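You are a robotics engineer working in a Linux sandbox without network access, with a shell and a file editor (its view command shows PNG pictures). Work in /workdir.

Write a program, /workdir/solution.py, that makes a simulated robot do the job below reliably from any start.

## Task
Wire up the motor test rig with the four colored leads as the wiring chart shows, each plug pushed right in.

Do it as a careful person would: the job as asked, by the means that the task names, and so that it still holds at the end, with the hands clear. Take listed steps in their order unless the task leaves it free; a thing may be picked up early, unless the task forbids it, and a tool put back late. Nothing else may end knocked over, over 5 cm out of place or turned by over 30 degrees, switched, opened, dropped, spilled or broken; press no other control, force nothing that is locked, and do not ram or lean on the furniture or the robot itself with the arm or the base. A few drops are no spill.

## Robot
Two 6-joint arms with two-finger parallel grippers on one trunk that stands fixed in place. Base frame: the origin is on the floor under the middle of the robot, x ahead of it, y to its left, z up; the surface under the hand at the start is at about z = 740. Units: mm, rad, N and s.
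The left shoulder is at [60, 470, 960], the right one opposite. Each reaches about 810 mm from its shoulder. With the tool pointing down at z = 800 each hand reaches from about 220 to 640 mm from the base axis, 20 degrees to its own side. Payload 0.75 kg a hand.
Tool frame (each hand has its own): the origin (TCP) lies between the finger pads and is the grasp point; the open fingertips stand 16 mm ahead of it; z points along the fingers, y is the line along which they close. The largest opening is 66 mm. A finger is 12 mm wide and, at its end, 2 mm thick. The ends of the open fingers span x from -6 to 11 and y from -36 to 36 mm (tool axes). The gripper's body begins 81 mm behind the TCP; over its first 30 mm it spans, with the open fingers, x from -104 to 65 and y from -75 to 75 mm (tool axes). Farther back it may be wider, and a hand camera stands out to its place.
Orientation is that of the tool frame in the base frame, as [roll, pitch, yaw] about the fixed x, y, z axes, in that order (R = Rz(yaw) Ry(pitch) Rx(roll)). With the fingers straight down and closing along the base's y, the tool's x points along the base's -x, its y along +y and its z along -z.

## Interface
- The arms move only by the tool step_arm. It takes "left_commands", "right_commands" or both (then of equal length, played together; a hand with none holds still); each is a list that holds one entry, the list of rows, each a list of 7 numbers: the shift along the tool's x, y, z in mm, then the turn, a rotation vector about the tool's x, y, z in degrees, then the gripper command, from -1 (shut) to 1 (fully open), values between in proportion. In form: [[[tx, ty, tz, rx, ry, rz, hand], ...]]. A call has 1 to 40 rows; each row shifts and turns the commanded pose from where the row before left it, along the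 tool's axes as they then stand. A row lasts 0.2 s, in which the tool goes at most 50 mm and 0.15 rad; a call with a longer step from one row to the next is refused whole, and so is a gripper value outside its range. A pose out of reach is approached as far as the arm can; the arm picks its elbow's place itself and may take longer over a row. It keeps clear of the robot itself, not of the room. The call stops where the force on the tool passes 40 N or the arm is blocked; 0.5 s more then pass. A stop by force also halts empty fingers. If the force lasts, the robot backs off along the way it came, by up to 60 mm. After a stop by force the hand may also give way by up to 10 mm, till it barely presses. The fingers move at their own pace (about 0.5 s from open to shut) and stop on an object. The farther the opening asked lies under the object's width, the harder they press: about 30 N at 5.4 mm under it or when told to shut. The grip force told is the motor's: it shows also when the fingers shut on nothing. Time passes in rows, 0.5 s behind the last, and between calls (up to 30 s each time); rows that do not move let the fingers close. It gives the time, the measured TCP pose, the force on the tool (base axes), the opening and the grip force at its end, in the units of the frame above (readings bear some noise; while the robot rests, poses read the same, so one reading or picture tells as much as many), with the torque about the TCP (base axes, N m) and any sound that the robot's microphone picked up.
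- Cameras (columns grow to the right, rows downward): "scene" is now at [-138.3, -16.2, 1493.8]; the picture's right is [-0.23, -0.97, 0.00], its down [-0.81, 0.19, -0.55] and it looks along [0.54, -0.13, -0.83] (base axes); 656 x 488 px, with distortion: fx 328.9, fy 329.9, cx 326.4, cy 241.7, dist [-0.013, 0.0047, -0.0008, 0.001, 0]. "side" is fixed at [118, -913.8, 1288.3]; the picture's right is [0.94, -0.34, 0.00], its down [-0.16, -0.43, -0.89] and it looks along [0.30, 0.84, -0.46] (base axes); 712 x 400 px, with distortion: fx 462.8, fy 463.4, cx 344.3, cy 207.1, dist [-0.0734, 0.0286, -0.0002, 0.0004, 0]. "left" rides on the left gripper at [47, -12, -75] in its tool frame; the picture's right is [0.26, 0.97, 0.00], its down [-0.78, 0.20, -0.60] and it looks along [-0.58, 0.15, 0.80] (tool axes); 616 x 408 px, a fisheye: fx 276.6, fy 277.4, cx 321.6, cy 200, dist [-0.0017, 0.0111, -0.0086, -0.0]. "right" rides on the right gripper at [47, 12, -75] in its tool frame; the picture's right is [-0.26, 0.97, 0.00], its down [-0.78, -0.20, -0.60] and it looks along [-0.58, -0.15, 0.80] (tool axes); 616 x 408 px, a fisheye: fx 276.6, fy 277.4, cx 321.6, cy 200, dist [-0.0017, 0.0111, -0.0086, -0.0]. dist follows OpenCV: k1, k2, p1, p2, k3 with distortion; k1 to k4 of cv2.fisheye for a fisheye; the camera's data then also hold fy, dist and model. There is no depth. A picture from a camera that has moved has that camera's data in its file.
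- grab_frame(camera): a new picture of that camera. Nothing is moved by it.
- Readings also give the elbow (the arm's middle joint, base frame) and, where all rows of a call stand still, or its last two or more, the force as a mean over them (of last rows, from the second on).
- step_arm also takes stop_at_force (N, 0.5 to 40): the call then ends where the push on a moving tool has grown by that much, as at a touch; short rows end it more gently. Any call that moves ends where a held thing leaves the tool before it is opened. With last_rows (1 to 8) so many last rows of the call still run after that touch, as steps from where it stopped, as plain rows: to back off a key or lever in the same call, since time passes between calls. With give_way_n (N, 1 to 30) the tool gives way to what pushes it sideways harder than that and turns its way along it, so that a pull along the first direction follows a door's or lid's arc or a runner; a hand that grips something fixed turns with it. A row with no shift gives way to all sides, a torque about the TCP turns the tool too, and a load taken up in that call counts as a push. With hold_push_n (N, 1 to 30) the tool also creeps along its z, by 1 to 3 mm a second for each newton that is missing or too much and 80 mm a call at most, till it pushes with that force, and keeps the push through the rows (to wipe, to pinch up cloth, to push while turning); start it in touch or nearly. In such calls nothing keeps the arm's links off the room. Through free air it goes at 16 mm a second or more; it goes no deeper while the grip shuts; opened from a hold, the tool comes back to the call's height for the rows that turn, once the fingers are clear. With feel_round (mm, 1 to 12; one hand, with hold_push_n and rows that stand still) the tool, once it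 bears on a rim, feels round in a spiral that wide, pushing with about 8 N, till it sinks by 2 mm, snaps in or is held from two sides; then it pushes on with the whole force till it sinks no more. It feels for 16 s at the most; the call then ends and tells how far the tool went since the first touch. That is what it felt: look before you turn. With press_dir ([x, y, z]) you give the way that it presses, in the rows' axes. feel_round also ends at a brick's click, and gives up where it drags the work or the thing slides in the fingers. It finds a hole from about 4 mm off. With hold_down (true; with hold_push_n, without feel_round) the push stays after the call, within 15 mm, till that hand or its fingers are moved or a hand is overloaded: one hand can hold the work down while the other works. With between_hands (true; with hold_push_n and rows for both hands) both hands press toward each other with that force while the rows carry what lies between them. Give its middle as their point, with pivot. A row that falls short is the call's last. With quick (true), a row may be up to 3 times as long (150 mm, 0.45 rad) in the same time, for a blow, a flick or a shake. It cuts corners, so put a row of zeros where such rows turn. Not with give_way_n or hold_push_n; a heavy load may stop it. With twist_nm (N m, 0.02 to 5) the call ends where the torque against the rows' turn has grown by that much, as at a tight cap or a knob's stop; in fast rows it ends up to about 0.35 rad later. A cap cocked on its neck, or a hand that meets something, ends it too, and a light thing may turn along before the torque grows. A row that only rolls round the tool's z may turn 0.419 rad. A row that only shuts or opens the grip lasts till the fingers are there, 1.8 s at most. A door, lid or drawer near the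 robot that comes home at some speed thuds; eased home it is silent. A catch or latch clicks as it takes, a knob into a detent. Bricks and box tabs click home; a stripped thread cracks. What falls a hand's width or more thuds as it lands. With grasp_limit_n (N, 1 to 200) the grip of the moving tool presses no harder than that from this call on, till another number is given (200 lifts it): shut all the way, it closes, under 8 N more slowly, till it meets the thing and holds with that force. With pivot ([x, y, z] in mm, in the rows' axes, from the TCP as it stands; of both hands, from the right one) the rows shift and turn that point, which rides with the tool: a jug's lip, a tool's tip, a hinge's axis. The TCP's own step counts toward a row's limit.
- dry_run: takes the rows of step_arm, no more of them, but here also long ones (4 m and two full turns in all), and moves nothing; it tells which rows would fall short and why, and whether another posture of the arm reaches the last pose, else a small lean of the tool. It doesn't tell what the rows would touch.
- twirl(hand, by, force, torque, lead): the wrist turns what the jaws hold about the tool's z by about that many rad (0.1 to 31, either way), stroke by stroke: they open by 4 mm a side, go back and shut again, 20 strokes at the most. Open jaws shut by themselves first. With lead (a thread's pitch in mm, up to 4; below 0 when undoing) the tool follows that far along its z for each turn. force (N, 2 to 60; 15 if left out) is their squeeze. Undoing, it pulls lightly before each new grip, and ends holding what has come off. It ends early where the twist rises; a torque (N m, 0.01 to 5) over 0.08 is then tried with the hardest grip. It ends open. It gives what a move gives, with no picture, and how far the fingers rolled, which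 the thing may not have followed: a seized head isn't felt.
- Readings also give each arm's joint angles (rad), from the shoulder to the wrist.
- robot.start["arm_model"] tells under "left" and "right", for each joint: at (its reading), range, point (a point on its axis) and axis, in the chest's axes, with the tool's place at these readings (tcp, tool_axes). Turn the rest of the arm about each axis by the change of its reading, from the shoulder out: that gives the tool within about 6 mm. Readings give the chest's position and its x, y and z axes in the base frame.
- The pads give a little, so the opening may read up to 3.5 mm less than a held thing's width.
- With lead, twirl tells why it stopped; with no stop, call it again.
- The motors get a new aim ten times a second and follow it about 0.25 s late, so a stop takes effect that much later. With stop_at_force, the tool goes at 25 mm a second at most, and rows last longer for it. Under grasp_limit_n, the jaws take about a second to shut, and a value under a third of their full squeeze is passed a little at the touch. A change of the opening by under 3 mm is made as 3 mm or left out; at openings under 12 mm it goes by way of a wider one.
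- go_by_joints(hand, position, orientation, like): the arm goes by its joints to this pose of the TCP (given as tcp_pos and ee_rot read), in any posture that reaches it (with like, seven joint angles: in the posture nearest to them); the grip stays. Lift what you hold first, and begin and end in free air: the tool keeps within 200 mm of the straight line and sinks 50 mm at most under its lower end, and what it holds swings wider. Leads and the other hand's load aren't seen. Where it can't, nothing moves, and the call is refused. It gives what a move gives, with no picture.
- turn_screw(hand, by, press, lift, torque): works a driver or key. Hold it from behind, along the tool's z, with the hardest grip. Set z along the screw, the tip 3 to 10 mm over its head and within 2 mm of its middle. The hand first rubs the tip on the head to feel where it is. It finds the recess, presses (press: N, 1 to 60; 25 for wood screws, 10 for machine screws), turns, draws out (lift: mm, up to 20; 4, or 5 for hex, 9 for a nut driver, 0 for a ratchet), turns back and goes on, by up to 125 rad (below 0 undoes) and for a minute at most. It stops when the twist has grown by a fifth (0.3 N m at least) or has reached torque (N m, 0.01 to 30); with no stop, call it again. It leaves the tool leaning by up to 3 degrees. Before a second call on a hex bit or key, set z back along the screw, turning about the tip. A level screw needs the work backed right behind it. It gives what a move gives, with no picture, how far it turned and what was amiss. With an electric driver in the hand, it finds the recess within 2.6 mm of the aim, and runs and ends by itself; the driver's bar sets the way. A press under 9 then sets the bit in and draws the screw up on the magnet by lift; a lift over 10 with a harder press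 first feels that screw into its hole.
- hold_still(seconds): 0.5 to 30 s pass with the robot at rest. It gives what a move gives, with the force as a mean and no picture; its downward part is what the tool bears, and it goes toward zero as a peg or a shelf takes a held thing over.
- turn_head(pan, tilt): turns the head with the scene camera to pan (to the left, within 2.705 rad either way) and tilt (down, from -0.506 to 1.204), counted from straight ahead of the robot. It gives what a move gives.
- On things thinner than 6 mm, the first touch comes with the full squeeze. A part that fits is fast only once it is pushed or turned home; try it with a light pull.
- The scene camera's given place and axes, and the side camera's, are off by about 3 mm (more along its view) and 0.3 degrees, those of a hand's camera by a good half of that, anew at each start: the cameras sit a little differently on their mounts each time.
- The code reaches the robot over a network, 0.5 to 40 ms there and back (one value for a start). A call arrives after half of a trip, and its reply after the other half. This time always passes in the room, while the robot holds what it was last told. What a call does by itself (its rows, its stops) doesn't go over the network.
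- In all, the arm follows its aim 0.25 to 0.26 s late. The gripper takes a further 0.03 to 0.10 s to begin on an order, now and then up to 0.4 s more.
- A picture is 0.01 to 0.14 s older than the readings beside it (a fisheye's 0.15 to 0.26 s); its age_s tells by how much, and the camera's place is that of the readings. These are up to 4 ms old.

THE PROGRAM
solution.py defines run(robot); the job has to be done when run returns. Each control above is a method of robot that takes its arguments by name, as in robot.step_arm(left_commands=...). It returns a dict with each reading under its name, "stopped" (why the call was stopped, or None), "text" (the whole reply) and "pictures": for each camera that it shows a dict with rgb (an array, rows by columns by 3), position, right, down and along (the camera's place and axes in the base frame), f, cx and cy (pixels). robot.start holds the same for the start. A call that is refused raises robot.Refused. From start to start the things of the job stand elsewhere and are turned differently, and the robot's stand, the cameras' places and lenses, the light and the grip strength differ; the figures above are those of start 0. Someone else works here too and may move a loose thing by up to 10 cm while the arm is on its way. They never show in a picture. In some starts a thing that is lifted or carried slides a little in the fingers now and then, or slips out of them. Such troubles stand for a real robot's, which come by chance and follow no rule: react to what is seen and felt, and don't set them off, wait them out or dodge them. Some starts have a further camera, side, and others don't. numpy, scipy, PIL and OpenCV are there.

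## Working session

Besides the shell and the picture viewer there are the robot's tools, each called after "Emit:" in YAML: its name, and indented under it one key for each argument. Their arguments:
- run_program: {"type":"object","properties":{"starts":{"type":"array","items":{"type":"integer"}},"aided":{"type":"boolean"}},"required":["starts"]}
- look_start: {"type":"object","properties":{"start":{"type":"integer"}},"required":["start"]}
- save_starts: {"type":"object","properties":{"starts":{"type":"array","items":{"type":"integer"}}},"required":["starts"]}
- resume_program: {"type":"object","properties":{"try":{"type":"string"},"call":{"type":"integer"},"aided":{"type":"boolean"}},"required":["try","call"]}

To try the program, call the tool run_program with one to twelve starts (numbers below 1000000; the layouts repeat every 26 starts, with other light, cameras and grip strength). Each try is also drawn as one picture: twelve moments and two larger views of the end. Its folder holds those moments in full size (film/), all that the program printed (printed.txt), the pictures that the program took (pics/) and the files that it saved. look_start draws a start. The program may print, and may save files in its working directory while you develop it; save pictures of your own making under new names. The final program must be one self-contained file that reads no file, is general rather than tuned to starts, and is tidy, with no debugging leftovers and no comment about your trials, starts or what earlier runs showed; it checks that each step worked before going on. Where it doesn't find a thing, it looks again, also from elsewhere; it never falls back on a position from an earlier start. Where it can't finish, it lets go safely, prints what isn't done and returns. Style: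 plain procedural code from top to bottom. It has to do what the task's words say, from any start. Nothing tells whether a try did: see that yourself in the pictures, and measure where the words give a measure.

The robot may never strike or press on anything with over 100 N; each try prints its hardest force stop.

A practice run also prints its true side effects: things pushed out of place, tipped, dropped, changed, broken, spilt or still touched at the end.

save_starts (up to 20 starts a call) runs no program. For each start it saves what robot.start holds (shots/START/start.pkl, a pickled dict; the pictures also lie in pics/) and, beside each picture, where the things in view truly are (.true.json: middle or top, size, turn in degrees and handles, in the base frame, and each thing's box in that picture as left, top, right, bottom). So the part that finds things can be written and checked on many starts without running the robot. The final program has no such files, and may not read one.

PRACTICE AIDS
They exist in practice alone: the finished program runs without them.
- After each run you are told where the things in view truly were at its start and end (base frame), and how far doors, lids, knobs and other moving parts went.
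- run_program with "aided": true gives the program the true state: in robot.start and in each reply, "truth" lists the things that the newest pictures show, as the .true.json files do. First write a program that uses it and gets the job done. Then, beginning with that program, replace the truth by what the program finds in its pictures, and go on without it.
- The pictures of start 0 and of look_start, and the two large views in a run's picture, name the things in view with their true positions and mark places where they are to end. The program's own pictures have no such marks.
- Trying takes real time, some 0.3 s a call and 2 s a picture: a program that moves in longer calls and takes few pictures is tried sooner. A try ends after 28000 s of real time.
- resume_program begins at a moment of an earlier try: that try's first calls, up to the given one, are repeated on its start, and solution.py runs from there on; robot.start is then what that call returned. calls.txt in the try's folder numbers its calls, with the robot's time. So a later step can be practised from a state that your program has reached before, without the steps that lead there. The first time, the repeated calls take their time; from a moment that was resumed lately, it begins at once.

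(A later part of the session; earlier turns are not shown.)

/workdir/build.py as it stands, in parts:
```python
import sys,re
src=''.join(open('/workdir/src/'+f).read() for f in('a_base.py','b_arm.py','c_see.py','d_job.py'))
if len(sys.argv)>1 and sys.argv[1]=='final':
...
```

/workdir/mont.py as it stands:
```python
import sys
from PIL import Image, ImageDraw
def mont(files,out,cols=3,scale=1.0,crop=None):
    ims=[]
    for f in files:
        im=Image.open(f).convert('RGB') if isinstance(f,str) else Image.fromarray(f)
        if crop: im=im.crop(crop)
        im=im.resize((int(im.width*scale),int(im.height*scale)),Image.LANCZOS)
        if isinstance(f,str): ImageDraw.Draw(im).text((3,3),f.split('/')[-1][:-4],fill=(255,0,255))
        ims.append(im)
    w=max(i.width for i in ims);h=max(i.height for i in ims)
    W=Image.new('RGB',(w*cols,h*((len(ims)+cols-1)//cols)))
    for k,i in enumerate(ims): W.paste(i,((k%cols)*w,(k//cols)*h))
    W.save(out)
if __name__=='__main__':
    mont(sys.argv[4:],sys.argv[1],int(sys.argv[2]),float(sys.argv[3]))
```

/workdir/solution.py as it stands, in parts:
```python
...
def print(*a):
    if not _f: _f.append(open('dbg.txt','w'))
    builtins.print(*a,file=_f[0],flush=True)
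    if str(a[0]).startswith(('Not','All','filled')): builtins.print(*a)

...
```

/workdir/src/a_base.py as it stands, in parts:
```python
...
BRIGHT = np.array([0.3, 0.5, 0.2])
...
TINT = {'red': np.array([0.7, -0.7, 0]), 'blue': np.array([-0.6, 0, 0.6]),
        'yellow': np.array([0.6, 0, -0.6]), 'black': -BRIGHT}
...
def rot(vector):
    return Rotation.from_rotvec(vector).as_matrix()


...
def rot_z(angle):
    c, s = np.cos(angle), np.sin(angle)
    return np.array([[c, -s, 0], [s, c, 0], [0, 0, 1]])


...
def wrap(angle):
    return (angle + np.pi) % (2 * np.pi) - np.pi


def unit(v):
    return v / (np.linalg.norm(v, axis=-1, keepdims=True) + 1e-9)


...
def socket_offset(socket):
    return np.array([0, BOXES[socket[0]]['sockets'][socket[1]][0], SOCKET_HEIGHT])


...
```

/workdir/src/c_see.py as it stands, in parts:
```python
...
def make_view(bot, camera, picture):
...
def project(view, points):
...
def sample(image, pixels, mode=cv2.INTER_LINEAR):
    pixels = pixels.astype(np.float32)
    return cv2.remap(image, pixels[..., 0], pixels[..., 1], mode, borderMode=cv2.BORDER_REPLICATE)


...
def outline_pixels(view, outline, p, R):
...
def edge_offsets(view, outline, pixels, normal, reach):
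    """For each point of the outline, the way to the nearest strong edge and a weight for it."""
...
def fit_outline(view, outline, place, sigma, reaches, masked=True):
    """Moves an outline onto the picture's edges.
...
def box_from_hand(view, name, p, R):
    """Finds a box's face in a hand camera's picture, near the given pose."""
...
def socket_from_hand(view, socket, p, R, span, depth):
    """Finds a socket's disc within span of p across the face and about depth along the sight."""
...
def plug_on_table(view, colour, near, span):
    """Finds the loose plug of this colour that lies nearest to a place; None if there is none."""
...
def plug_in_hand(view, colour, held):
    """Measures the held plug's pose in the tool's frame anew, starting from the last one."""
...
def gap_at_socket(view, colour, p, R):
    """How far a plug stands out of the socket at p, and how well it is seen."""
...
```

```bash
cd /workdir; cat > lv.py <<'E'
"log viewer: python lv.py RUN idx,idx.. [zoom]  (re-runs the vision of each logged look and draws it)"
import sys,glob,builtins
exec(''.join(open('/workdir/src/'+f).read() for f in('a_base.py','b_arm.py','c_see.py','d_job.py')))
from mont import mont
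def load(run): return pickle.load(open(glob.glob(f'/workdir/runs/{run}*/log.pkl')[0],'rb'))[1]
def view_of(e): return make_view(SimpleNamespace(reply=e['reply']),e['camera'],e['picture'])
def redo(e):
    v=view_of(e); t=e['tag']; o=None
    if t[0] in('hover','near'): o=plug_on_table(v,t[1],t[2],50 if t[0]=='hover' else 20)
    if t[0]=='held': o=plug_in_hand(v,t[1],t[2])
    if t[0]=='box': o=box_from_hand(v,t[1][0],*t[2])
    if t[0] in('socket','home'): o=plug_in_hand(v,t[1],t[5]),socket_from_hand(v,t[2],t[3],t[4],6,4)
    if t[0]=='check':
        p,Q,s=box_from_hand(v,t[2][0],*t[3]); o=gap_at_socket(v,t[1],p+Q@socket_offset(t[2]),Q)
    return v,o
def draw(v,k,crop=None,dots=True):
    g=min(2.2,190/np.percentile(v['image'],85)); im=cv2.resize(np.clip(v['image']*g,0,255).astype(np.uint8),None,fx=k,fy=k,interpolation=cv2.INTER_CUBIC)
    if dots:
      for c in cv2.findContours((v['clear']>.5).astype(np.uint8),cv2.RETR_LIST,cv2.CHAIN_APPROX_SIMPLE)[0]: cv2.polylines(im,[((c+.5)*k).astype(np.int32)],True,(0,200,255),1)
      for d in v.get('dbg',[]):
        for u,w,r in zip(d['u'],d['w0'],d['r']): cv2.circle(im,(int(round((u[0]+.5)*k-.5)),int(round((u[1]+.5)*k-.5))),1 if k>=2 else 0,(0,255,0) if w>.3 and abs(r)<1 else (255,0,255),-1)
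    if crop: im=im[int(crop[1]*k):int(crop[3]*k),int(crop[0]*k):int(crop[2]*k)]
    return np.ascontiguousarray(im)
if __name__=='__main__':
    L=load(sys.argv[1])
    if len(sys.argv)==2: print(' '.join(f"{i}:{e['tag'][0]}" for i,e in enumerate(L))); sys.exit()
    mode=sys.argv[3] if len(sys.argv)>3 else 'f'; ims=[]
    for i in eval('list(np.r_['+sys.argv[2]+'])'):
        e=L[i]; v,o=redo(e); x=305 if e['camera']=='left' else 325
        if mode[0]=='f': im=draw(v,1,None,mode[-1]!='n')
        elif mode[0]=='s': im=draw(v,2,(130,190,530,400),mode[-1]!='n')
        elif mode[0]=='m': im=draw(v,2,(200,20,440,260),mode[-1]!='n')
        else: im=draw(v,3,(x-50,70,x+50,240),mode[-1]!='n')
        cv2.putText(im,f"{i} {e['tag'][0]}",(3,14),0,.5,(255,255,0),1); ims.append(im)
    mont(ims,'/workdir/v/a.png',min(len(ims),dict(f=3,m=4,z=6,s=2)[mode[0]]))
E
python lv.py 018 | cut -c1-900; python lv.py 018 1,3,6,8,11,12 f
```

```text
0:survey 1:hover 2:hover 3:hover 4:near 5:near 6:held 7:box 8:socket 9:socket 10:socket 11:home 12:check 13:survey 14:hover 15:hover 16:hover 17:near 18:near 19:held 20:box 21:socket 22:socket 23:socket 24:check 25:survey 26:hover 27:hover 28:hover 29:near 30:near 31:held 32:box 33:socket 34:socket 35:socket 36:check 37:survey 38:hover 39:hover 40:hover 41:near 42:near 43:held 44:box 45:socket 46:socket 47:socket 48:socket 49:socket 50:socket 51:socket 52:socket 53:socket 54:socket 55:socket 56:check 57:survey 58:hover 59:survey 60:hover 61:hover 62:hover 63:hover 64:near 65:near 66:held 67:box 68:socket 69:socket 70:socket 71:socket 72:socket 73:socket 74:socket 75:socket 76:socket 77:socket 78:socket 79:socket 80:socket 81:socket 82:socket 83:socket 84:socket 85:socket 86:check 87:survey 88:hover 89:hover 90:hover 91:near 92:near 93:held 94:box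 95:socket 96:socket 97:socket 98:home 99:
   table red [400.3 -87.3 738.3] -174 score 0.87 share 0.73
   table red [404.  -87.4 735.6] 5 score 1.04 share 0.99
```

View /workdir/v/a.png

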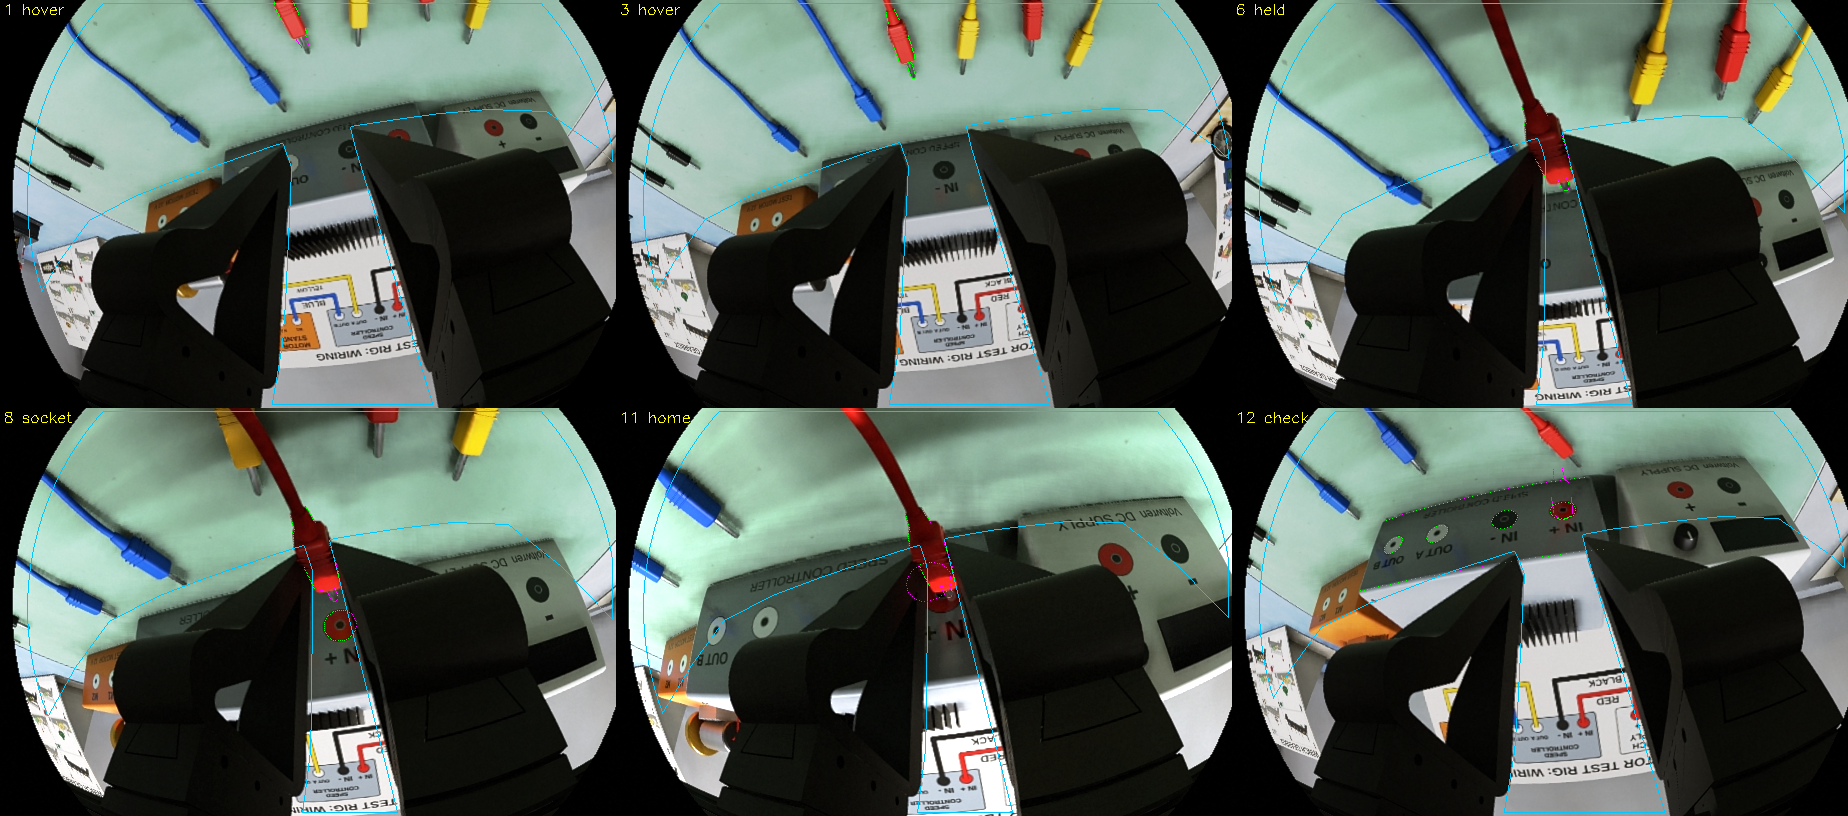

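```bash
cd /workdir; python lv.py 018 5,6,8,9,10,11 z; cp v/a.png v/b.png; python lv.py 018 5,6,8,9,10,11 zn; python - <<'E'
from mont import mont
mont(['v/b.png','v/a.png'],'v/a.png',1)
E
```

```text
   table red [409.1 -88.7 738.5] 5 score 1.15 share 0.99
   table red [409.1 -88.7 738.5] 5 score 1.15 share 0.99
```

View /workdir/v/a.png

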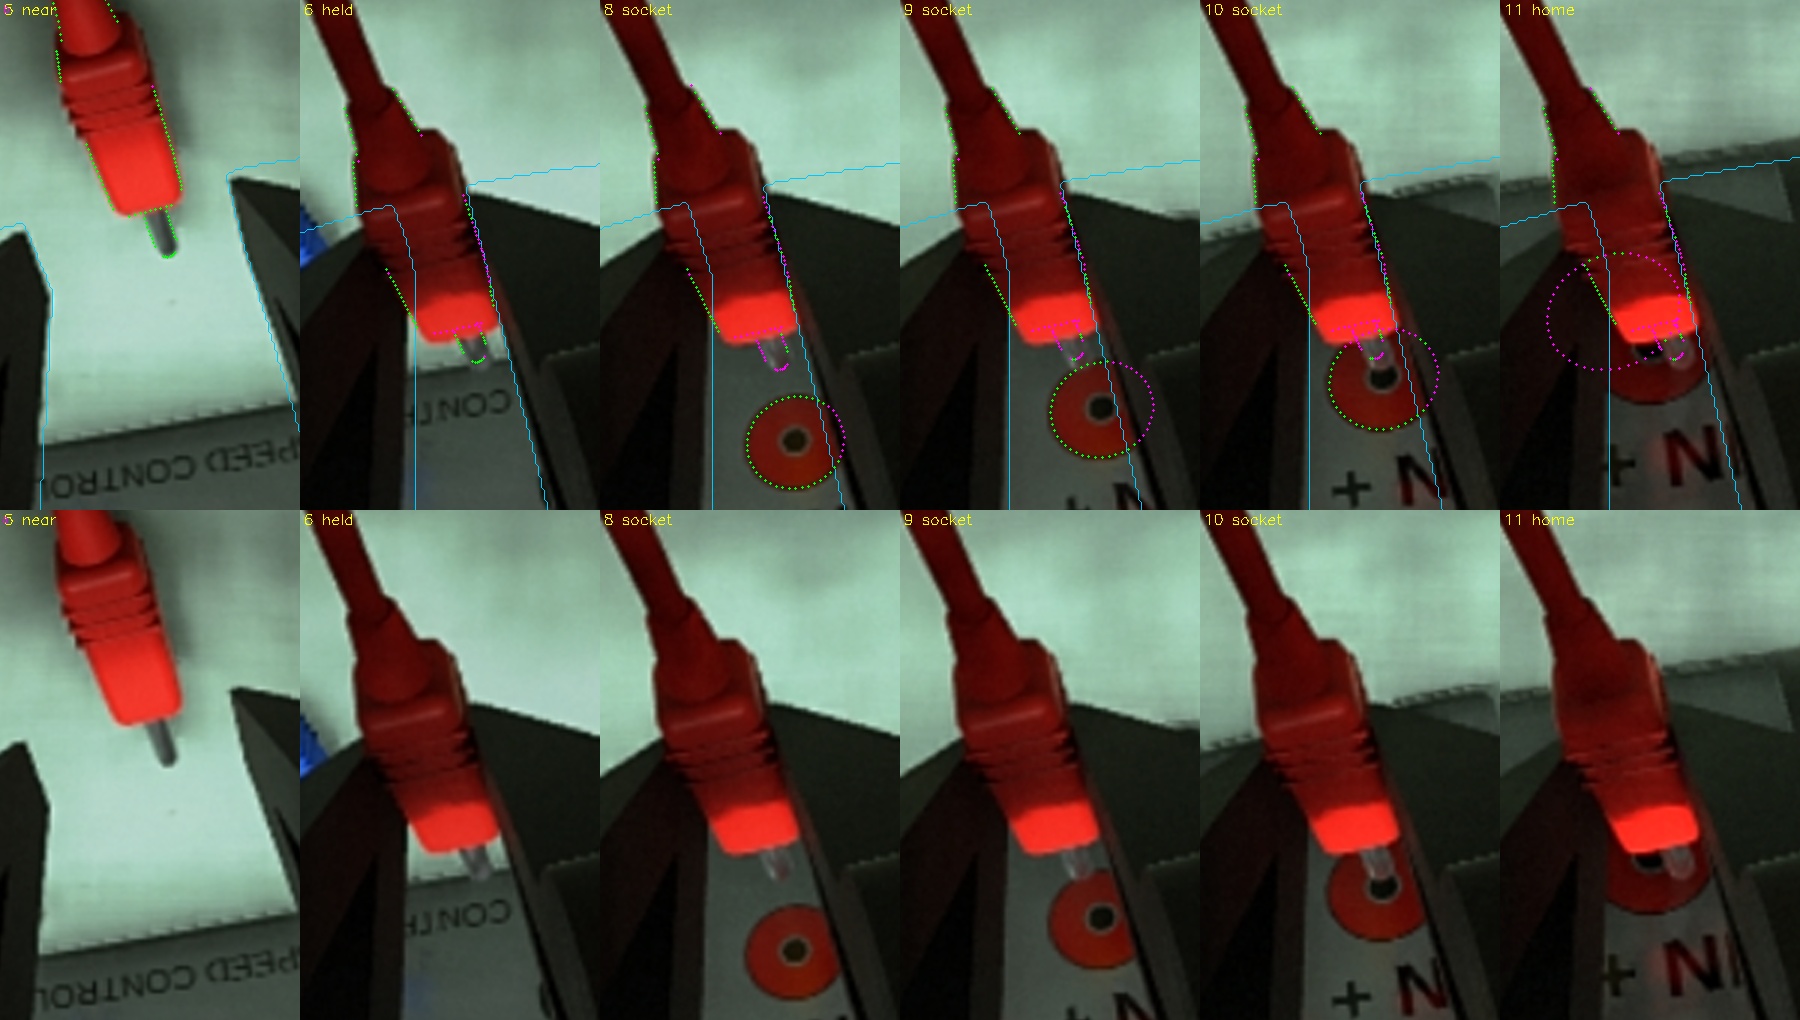

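```bash
cd /workdir; cat > /tmp/d.py <<'E'
import sys; sys.path.insert(0,'/workdir')
from lv import *
import lv
lv.print=lambda *a:None
L=load('018'); ims=[]
for i,e in enumerate(L):
    if e['tag'][0]=='near' and L[i-1]['tag'][0]=='near' or e['tag'][0]=='held': print(i,e['tag'][:2],end='; ')
def rect(e,p,R,z):
    v=view_of(e); G=np.stack(np.meshgrid(np.arange(-34,40,.1),np.arange(-11,11,.1),[z]),-1)[:,:,0]
    im=sample(v['image'],project(v,G@R.T+p),cv2.INTER_CUBIC); im=np.clip(im*200/np.percentile(im,80),0,255).astype(np.uint8)
    for x in(-27,-15,0,15,33): im[::6,int((x+34)*10)]=(255,255,255)
    for y in(-5.5,0,5.5): im[int((y+11)*10),::6]=(255,255,255)
    return im
idx=[i for i,e in enumerate(L) if e['tag'][0]=='near' and L[i-1]['tag'][0]=='near']
for i in idx[::max(1,len(idx)//6)][:6]:
    v,o=redo(L[i])
    if o: ims+=[rect(L[i],o.p,rot_z(o.heading),z) for z in(0,5.5)]
mont(ims,'v/a.png',2)
E
python /tmp/d.py
```

```text
5 ('near', 'red'); 6 ('held', 'red'); 18 ('near', 'red'); 19 ('held', 'red'); 30 ('near', 'red'); 31 ('held', 'red'); 42 ('near', 'red'); 43 ('held', 'red'); 65 ('near', 'red'); 66 ('held', 'red'); 92 ('near', 'blue'); 93 ('held', 'blue'); 103 ('near', 'blue'); 104 ('held', 'blue'); 116 ('near', 'blue'); 122 ('near', 'blue'); 123 ('held', 'blue'); 134 ('near', 'blue'); 138 ('near', 'blue'); 145 ('near', 'yellow'); 172 ('near', 'black'); 177 ('near', 'black'); 
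```

View /workdir/v/a.png

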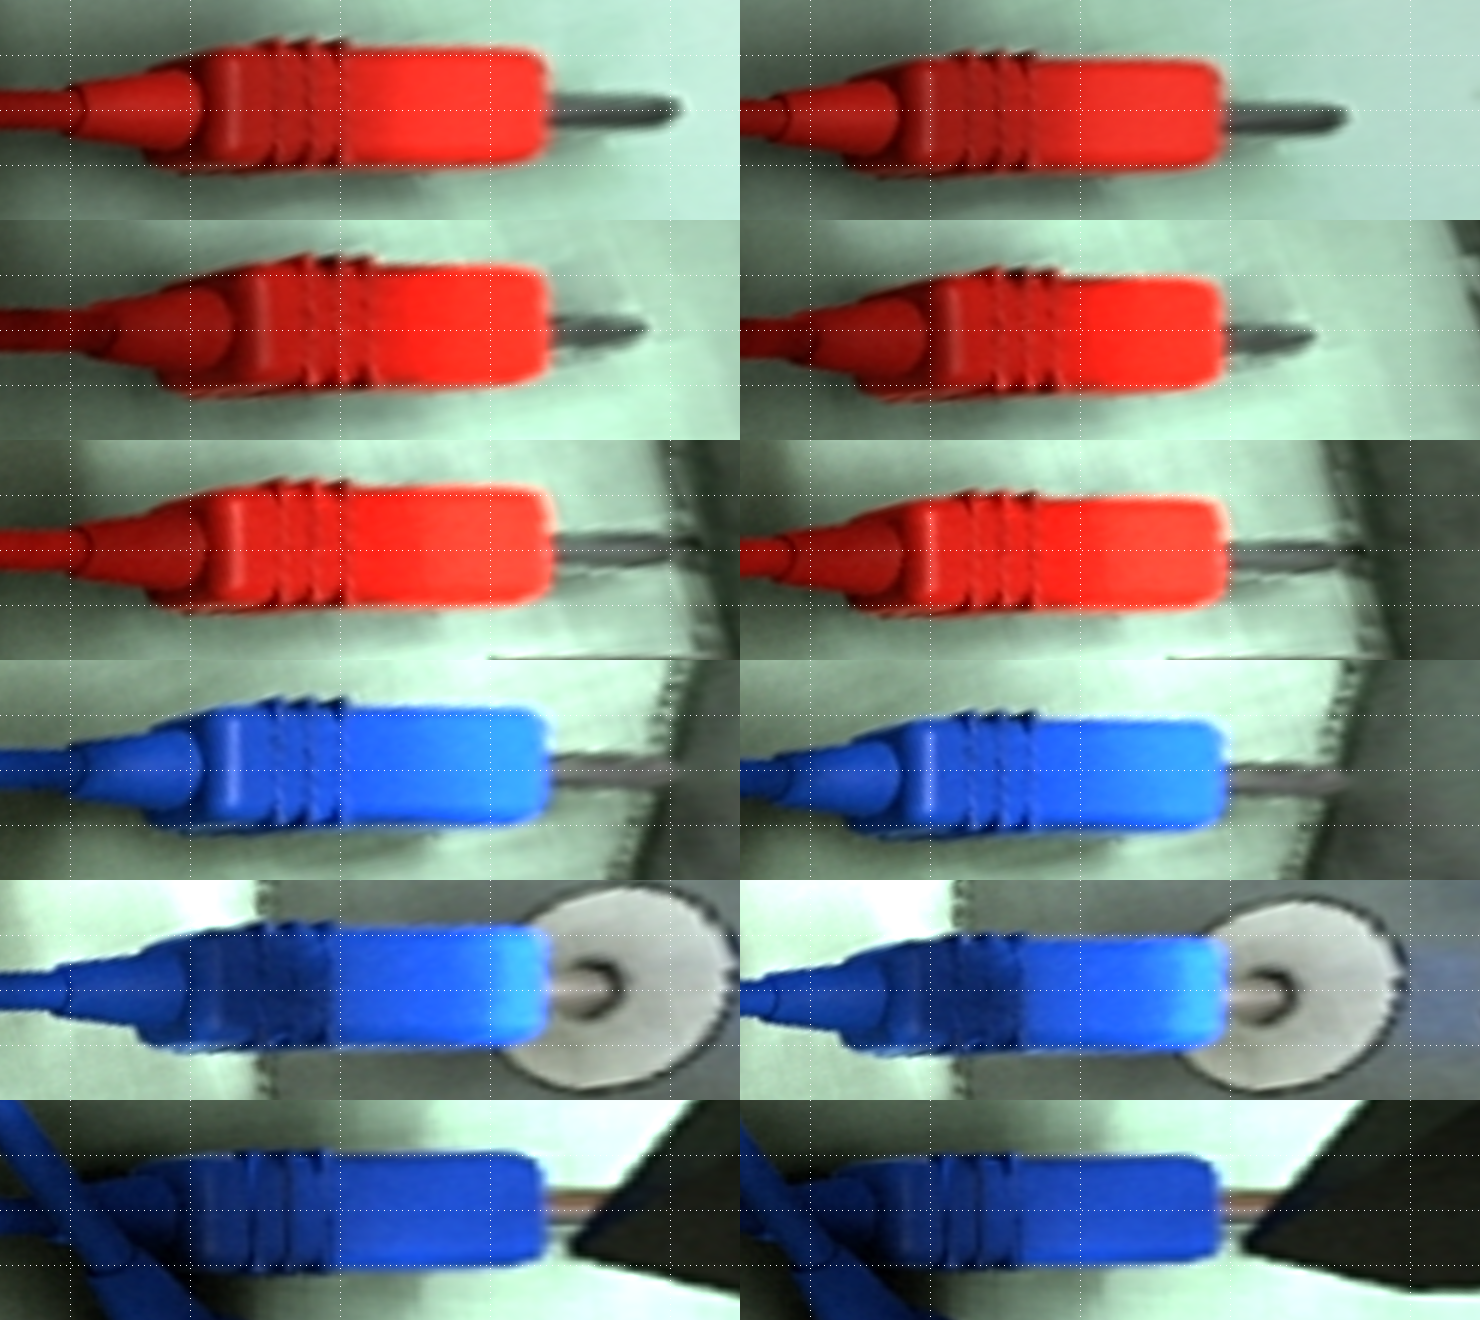

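```bash
cd /workdir; cat > /tmp/d.py <<'E'
import sys; sys.path.insert(0,'/workdir')
from lv import *
import lv
from scipy.optimize import least_squares
lv.print=lambda *a:None
np.set_printoptions(precision=2)
def outline(eye,colour,sh):
    front,rear,r,c0,c1,end,pr=sh
    tint,axes,parts,g=TINT[colour],np.eye(3),[],[]
    def add(a,n): parts.append(a); g.extend([n]*len(a))
    def seg(a,b,o,t,n): return np.hstack([np.linspace(a,b,n),np.tile(np.r_[unit(b-a),o,t],(n,1))])
    for k,si,sj in itertools.product(range(3),(1,-1),(1,-1)):
        i,j=(k+1)%3,(k+2)%3; size=np.array([15,5.5,5.5])
        if (si*eye[i]>size[i])==(sj*eye[j]>size[j]): continue
        corner=si*(size[i]-r)*axes[i]+sj*(size[j]-r)*axes[j]
        if k: corner[0]=front-r if corner[0]>0 else -rear+r
        out=unit(np.cross(axes[k],eye-corner)); out*=np.sign(out@(si*axes[i]+sj*axes[j])); edge=corner+r*out
        if k==0: add(seg(edge+1*axes[0],edge+12.5*axes[0],out,tint,12),'side')
        elif corner[0]>0: add(seg(edge-3*axes[k],edge+3*axes[k],out,tint,7),'front%d'%k)
        elif k==2: add(seg(edge-3*axes[k],edge+2*axes[k],out,tint,5),'rear')
    aside,ahead=unit(np.cross(axes[0],eye)),axes[0]
    for out in(aside,-aside):
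        add(seg(-21*ahead+c0*out,-26*ahead+c1*out,out,tint,6),'cone'); add(seg(25*ahead+pr*out,30*ahead+pr*out,out,-BRIGHT,6),'pin')
    e=(end-pr)*ahead; onward=unit(np.cross(aside,eye-e)); onward*=np.sign(onward[0])
    for a in np.linspace(-.7,.7,7):
        out=onward*np.cos(a)+aside*np.sin(a); add([np.r_[e+pr*out,aside*np.cos(a)-onward*np.sin(a),out,-BRIGHT]],'tip')
    return np.vstack(parts),np.array(g)
V=[]
for f in sorted(glob.glob('runs/005_*/log.pkl')):
    for cam,tag,pic,r,tr in pickle.load(open(f,'rb'))[1]:
        if cam=='scene': continue
        v=make_view(SimpleNamespace(reply=r),cam,pic); Q=[]
        for t in tr or []:
            if t['name'].endswith('plug') and not t['name'].startswith('black') and t['centre'][2]==745:
                a=np.radians(t['yaw']+90); p=np.array([*t['centre'][:2],745.5])-3*rot_z(a)[:,0]
                u=project(v,p+np.array([[-40,0,0],[40,0,0]])@rot_z(a).T)
                if np.linalg.norm(p-v['p'])<230 and sample(v['clear'],u[None]).min()>.5:
                    o=plug_on_table(v,t['name'].split()[0],p,25)
                    if o and abs(wrap(o.heading-a))<.15: Q.append((t['name'].split()[0],o.p,o.heading,p))
        if Q: V.append((v,Q))
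print(len(V),sum(len(q) for v,q in V))
sh=np.array([15,15,1.5,3.35,2.7,33,1.9]); items=[[v,c,p,rot_z(a),pt,vi] for vi,(v,Q) in enumerate(V) for c,p,a,pt in Q]
for it in range(3):
    A=[];b=[];G=[];ds=[]
    for m in items:
        v,c,p,R=m[:4]; eye=(v['p']-p)@R; E,g=outline(eye,c,sh)
        p,R,s=fit_outline(v,E,lambda x:(p+x[:3],R@rot(x[3:])),[9,9,9,.02,.01,.1],[2,1.5,1.5]); m[2:4]=p,R
        u,n=outline_pixels(v,E,p,R); off,w=edge_offsets(v,E,u,n,1.5); w=w/(1+(off/.5)**2)**2*(s>.7)
        f=lambda x:np.sum((project(v,outline(eye,c,sh+x[6:])[0][:,:3]@(R@rot(x[3:6])).T+p+x[:3])-u)*n,1)
        Jc=np.stack([f(d)*1e3 for d in np.eye(13)*1e-3],1)*np.sqrt(w)[:,None]; r=off*np.sqrt(w)
        P=np.vstack([Jc[:,:6],np.diag([0,0,0,.3/.04,.3/.04,0])]); N=np.eye(len(P))-P@np.linalg.pinv(P)
        A.append(N@np.vstack([Jc[:,6:],np.zeros((6,7))])); b.append(N@np.r_[r,np.zeros(6)]); G+=list(zip(g,off,w))
    A=np.vstack(A); b=np.concatenate(b); H=A.T@A+np.diag([1,1e4,1,1,1,1,1])*.5; sh+=np.linalg.solve(H,A.T@b)
    print(sh,'sd',.3*np.sqrt(np.diag(np.linalg.inv(H))),{k:round(float(np.average([o for g,o,w in G if g==k],weights=[w+1e-9 for g,o,w in G if g==k])),2) for k in set(g for g,_,_ in G)})
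rat=[(np.linalg.norm(a[2]-b[2])/np.linalg.norm(a[4]-b[4]),np.linalg.norm(a[2]-a[0]['p'])) for a,b in itertools.combinations(items,2) if a[5]==b[5] and np.linalg.norm(a[4]-b[4])>60]
rat=np.array(rat); print(len(rat),np.percentile(rat[:,0],[10,25,50,75,90]).round(3).tolist(),np.percentile(rat[:,1],[10,50,90]))
E
python /tmp/d.py; grep -n -A32 "push 9" runs/018_start0/dbg.txt | grep -v "table\|plan\|spots" | sed -n '28,110p' | cut -c1-150
```

```text
28 36
[15.42 15.    1.63  3.38  2.69 33.82  1.97] sd [0.15 0.   0.13 0.04 0.04 0.31 0.02] {np.str_('rear'): 0.06, np.str_('pin'): 0.04, np.str_('front1'): 0.02, np.str_('tip'): 0.14, np.str_('cone'): 0.02, np.str_('front2'): -0.08, np.str_('side'): -0.1}
[15.69 15.    1.54  3.42  2.72 34.46  2.03] sd [0.15 0.   0.13 0.04 0.04 0.31 0.02] {np.str_('rear'): 0.03, np.str_('pin'): 0.05, np.str_('front1'): 0.04, np.str_('tip'): 0.05, np.str_('cone'): -0.0, np.str_('front2'): -0.09, np.str_('side'): -0.04}
[15.91 15.    1.42  3.44  2.75 34.96  2.08] sd [0.15 0.   0.13 0.04 0.04 0.31 0.02] {np.str_('rear'): 0.01, np.str_('pin'): 0.03, np.str_('front1'): 0.06, np.str_('tip'): -0.01, np.str_('cone'): -0.01, np.str_('front2'): -0.07, np.str_('side'): -0.02}
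6 [1.038, 1.046, 1.055, 1.063, 1.073] [189.5  205.22 228.21]
238-     push 14 7.8 [-10.6  -4.    3. ] 9.9
239-     push 16 7.8 [-12.4  -3.5   3.6] 9.9
240-     push 18 7.8 [-12.5  -3.6   3.6] 9.9
241-     push 19 7.8 [-14.6  -3.6   2.2] 9.9
242-     push 20 10.2 [-13.7  -3.1   1.1] 9.9
243-     push 21 12.6 [-12.1  -1.6  -0. ] 9.9
244-     push 22 15.6 [-11.   -1.7  -1.7] 9.9
245-     push 23 18.7 [-11.1  -2.7  -1.5] 9.9
246-     push 24 21.3 [-10.9  -2.6  -1.2] 9.9
247-     push 25 23.0 [-11.9  -3.2  -1.1] 9.9
248-     push 26 26.2 [-11.1  -3.2  -1.7] 9.9
249-     push 27 28.7 [-11.3  -3.1  -1.2] 9.9
250-   check ('controller', 'OUT B') [  7.6 -11.7 -14.1] 0.27 gap 16.0 0.19
251- box controller [540.1 -95.  740. ] 2 0.91
252-== blue 532
258-   down [0.1 0.3 0.9] -2.0 [-3.8 -2.   6.9] 2.7
259-   grip 9.9 30.0 [ 0.6 -0.2  0.5]
260-   held [ 0.7 -0.  19.6] [-1.  -0.9 21.6] [-0.   0.4  0.1] 0.44
261-   box ('controller', 'OUT B') [-2.7 -5.9 -6. ] [1.1 0.5 1.3] 0.92
262-   socket moved [ 3.6 -4.7  1.7] 0.81 tip [-30.6  -1.9  37.5] 0.49 error [-31.4   2.8  -3.1]
263-   socket moved [0.2 0.6 0.3] 0.61 tip [-31.4  -1.3  36. ] 0.51 error [-17.1   0.5   1.3]
264-   socket moved [ 0.  -0.3  0.3] 0.65 tip [-30.6  -1.6  36.5] 0.53 error [-8.1  0.2 -1.3]
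265-     rest [-5.8 -3.7  1.3] [-3.5 -0.1 -0.4]
266-     in -0.5 [-0.5  0.3  0.5] [ 0.  -0.2  0.2]
267-     in 2.0 [ 2.3  0.1 -0.2] [ 0.2 -0.1  0. ]
268-     in 4.5 [4.3 0.2 0.4] [ 0.  -0.3  0.3]
--
279:     push 9 8.7 [-4.3 -0.1  1. ] 9.9
280-     push 12 9.7 [-4.9 -0.2  1.5] 9.9
281-     push 14 13.2 [-3.4 -0.4 -0.1] 9.9
282-     push 16 14.4 [-8.6 -1.8  1.2] 9.9
283-     push 18 14.4 [-9.6 -1.8  0.4] 9.9
284-     push 19 14.7 [-13.9  -3.6   2.3] 9.9
285-     push 20 15.7 [-11.2  -1.5   0.3] 9.9
286-     push 21 18.5 [-12.2  -2.9   0.1] 9.9
287-     push 22 20.4 [-11.9  -2.7  -0.9] 9.9
288-     push 23 23.6 [-11.9  -3.6  -1.5] 9.9
289-     push 24 25.4 [-11.2  -3.1  -2.9] 9.9
290-     push 25 28.4 [-11.8  -3.8  -2.2] 9.9
291-   check ('controller', 'OUT B') [ -2.1 -15.8   8. ] 0.56 gap 0.7 0.08
292- box controller [ 549.  -101.5  740. ] 6 0.91
293-== blue 613
299-   down [ 0.1 -0.4 -8.3] -8.0 [-1.3 -0.7  2.2] 2.2
300-   grip 9.9 30.3 [-0.2  0.1 -8.8]
301-   ! right 638 ['stopped in row 5 (right hand): the arm was blocked; the commanded pose is now the measured one']
302- box controller [ 541.5 -107.1  740. ] 6 0.92
303-== blue 645
--
326:     push 9 12.1 [-0.8 -0.5 -0.1] 9.9
327-     push 12 14.9 [-0.6 -0.8  0. ] 9.9
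328-     push 14 17.1 [-1.2 -0.4  0.2] 9.9
329-     push 16 19.8 [-1.1 -0.6 -0.1] 9.9
330-     push 18 21.8 [-1.2 -0.9  0.2] 9.9
331-     push 19 23.1 [-4.  -1.5  1.4] 9.9
332-     push 20 23.3 [-7.7 -1.7  1.7] 9.9
333-     push 21 24.0 [-9.4 -2.2  2.3] 9.9
334-     push 22 26.6 [-8.4 -1.5  1.9] 9.9
335-     push 23 30.0 [-7.5 -1.4  1.6] 9.9
336-   check ('controller', 'OUT B') [-1.7 -4.5 -4.3] 0.97 gap 10.1 0.0
337-== blue 723
345-   down [ 34.3 -10.3  43. ] -8.0 [-7.3 -3.8  2. ] 0.3
346-   grip 0.0 23.4 [ 35.9 -10.1  42.5]
347- box controller [ 547.6 -109.   740. ] 8 0.94
348-== blue 762
354-   down [ 6.2 26.9  9.6] 2.0 [-4.9 -3.5  7.1] 2.5
355-   grip 0.0 23.1 [ 6.5 28.2  9.7]
356-== yellow 790
```

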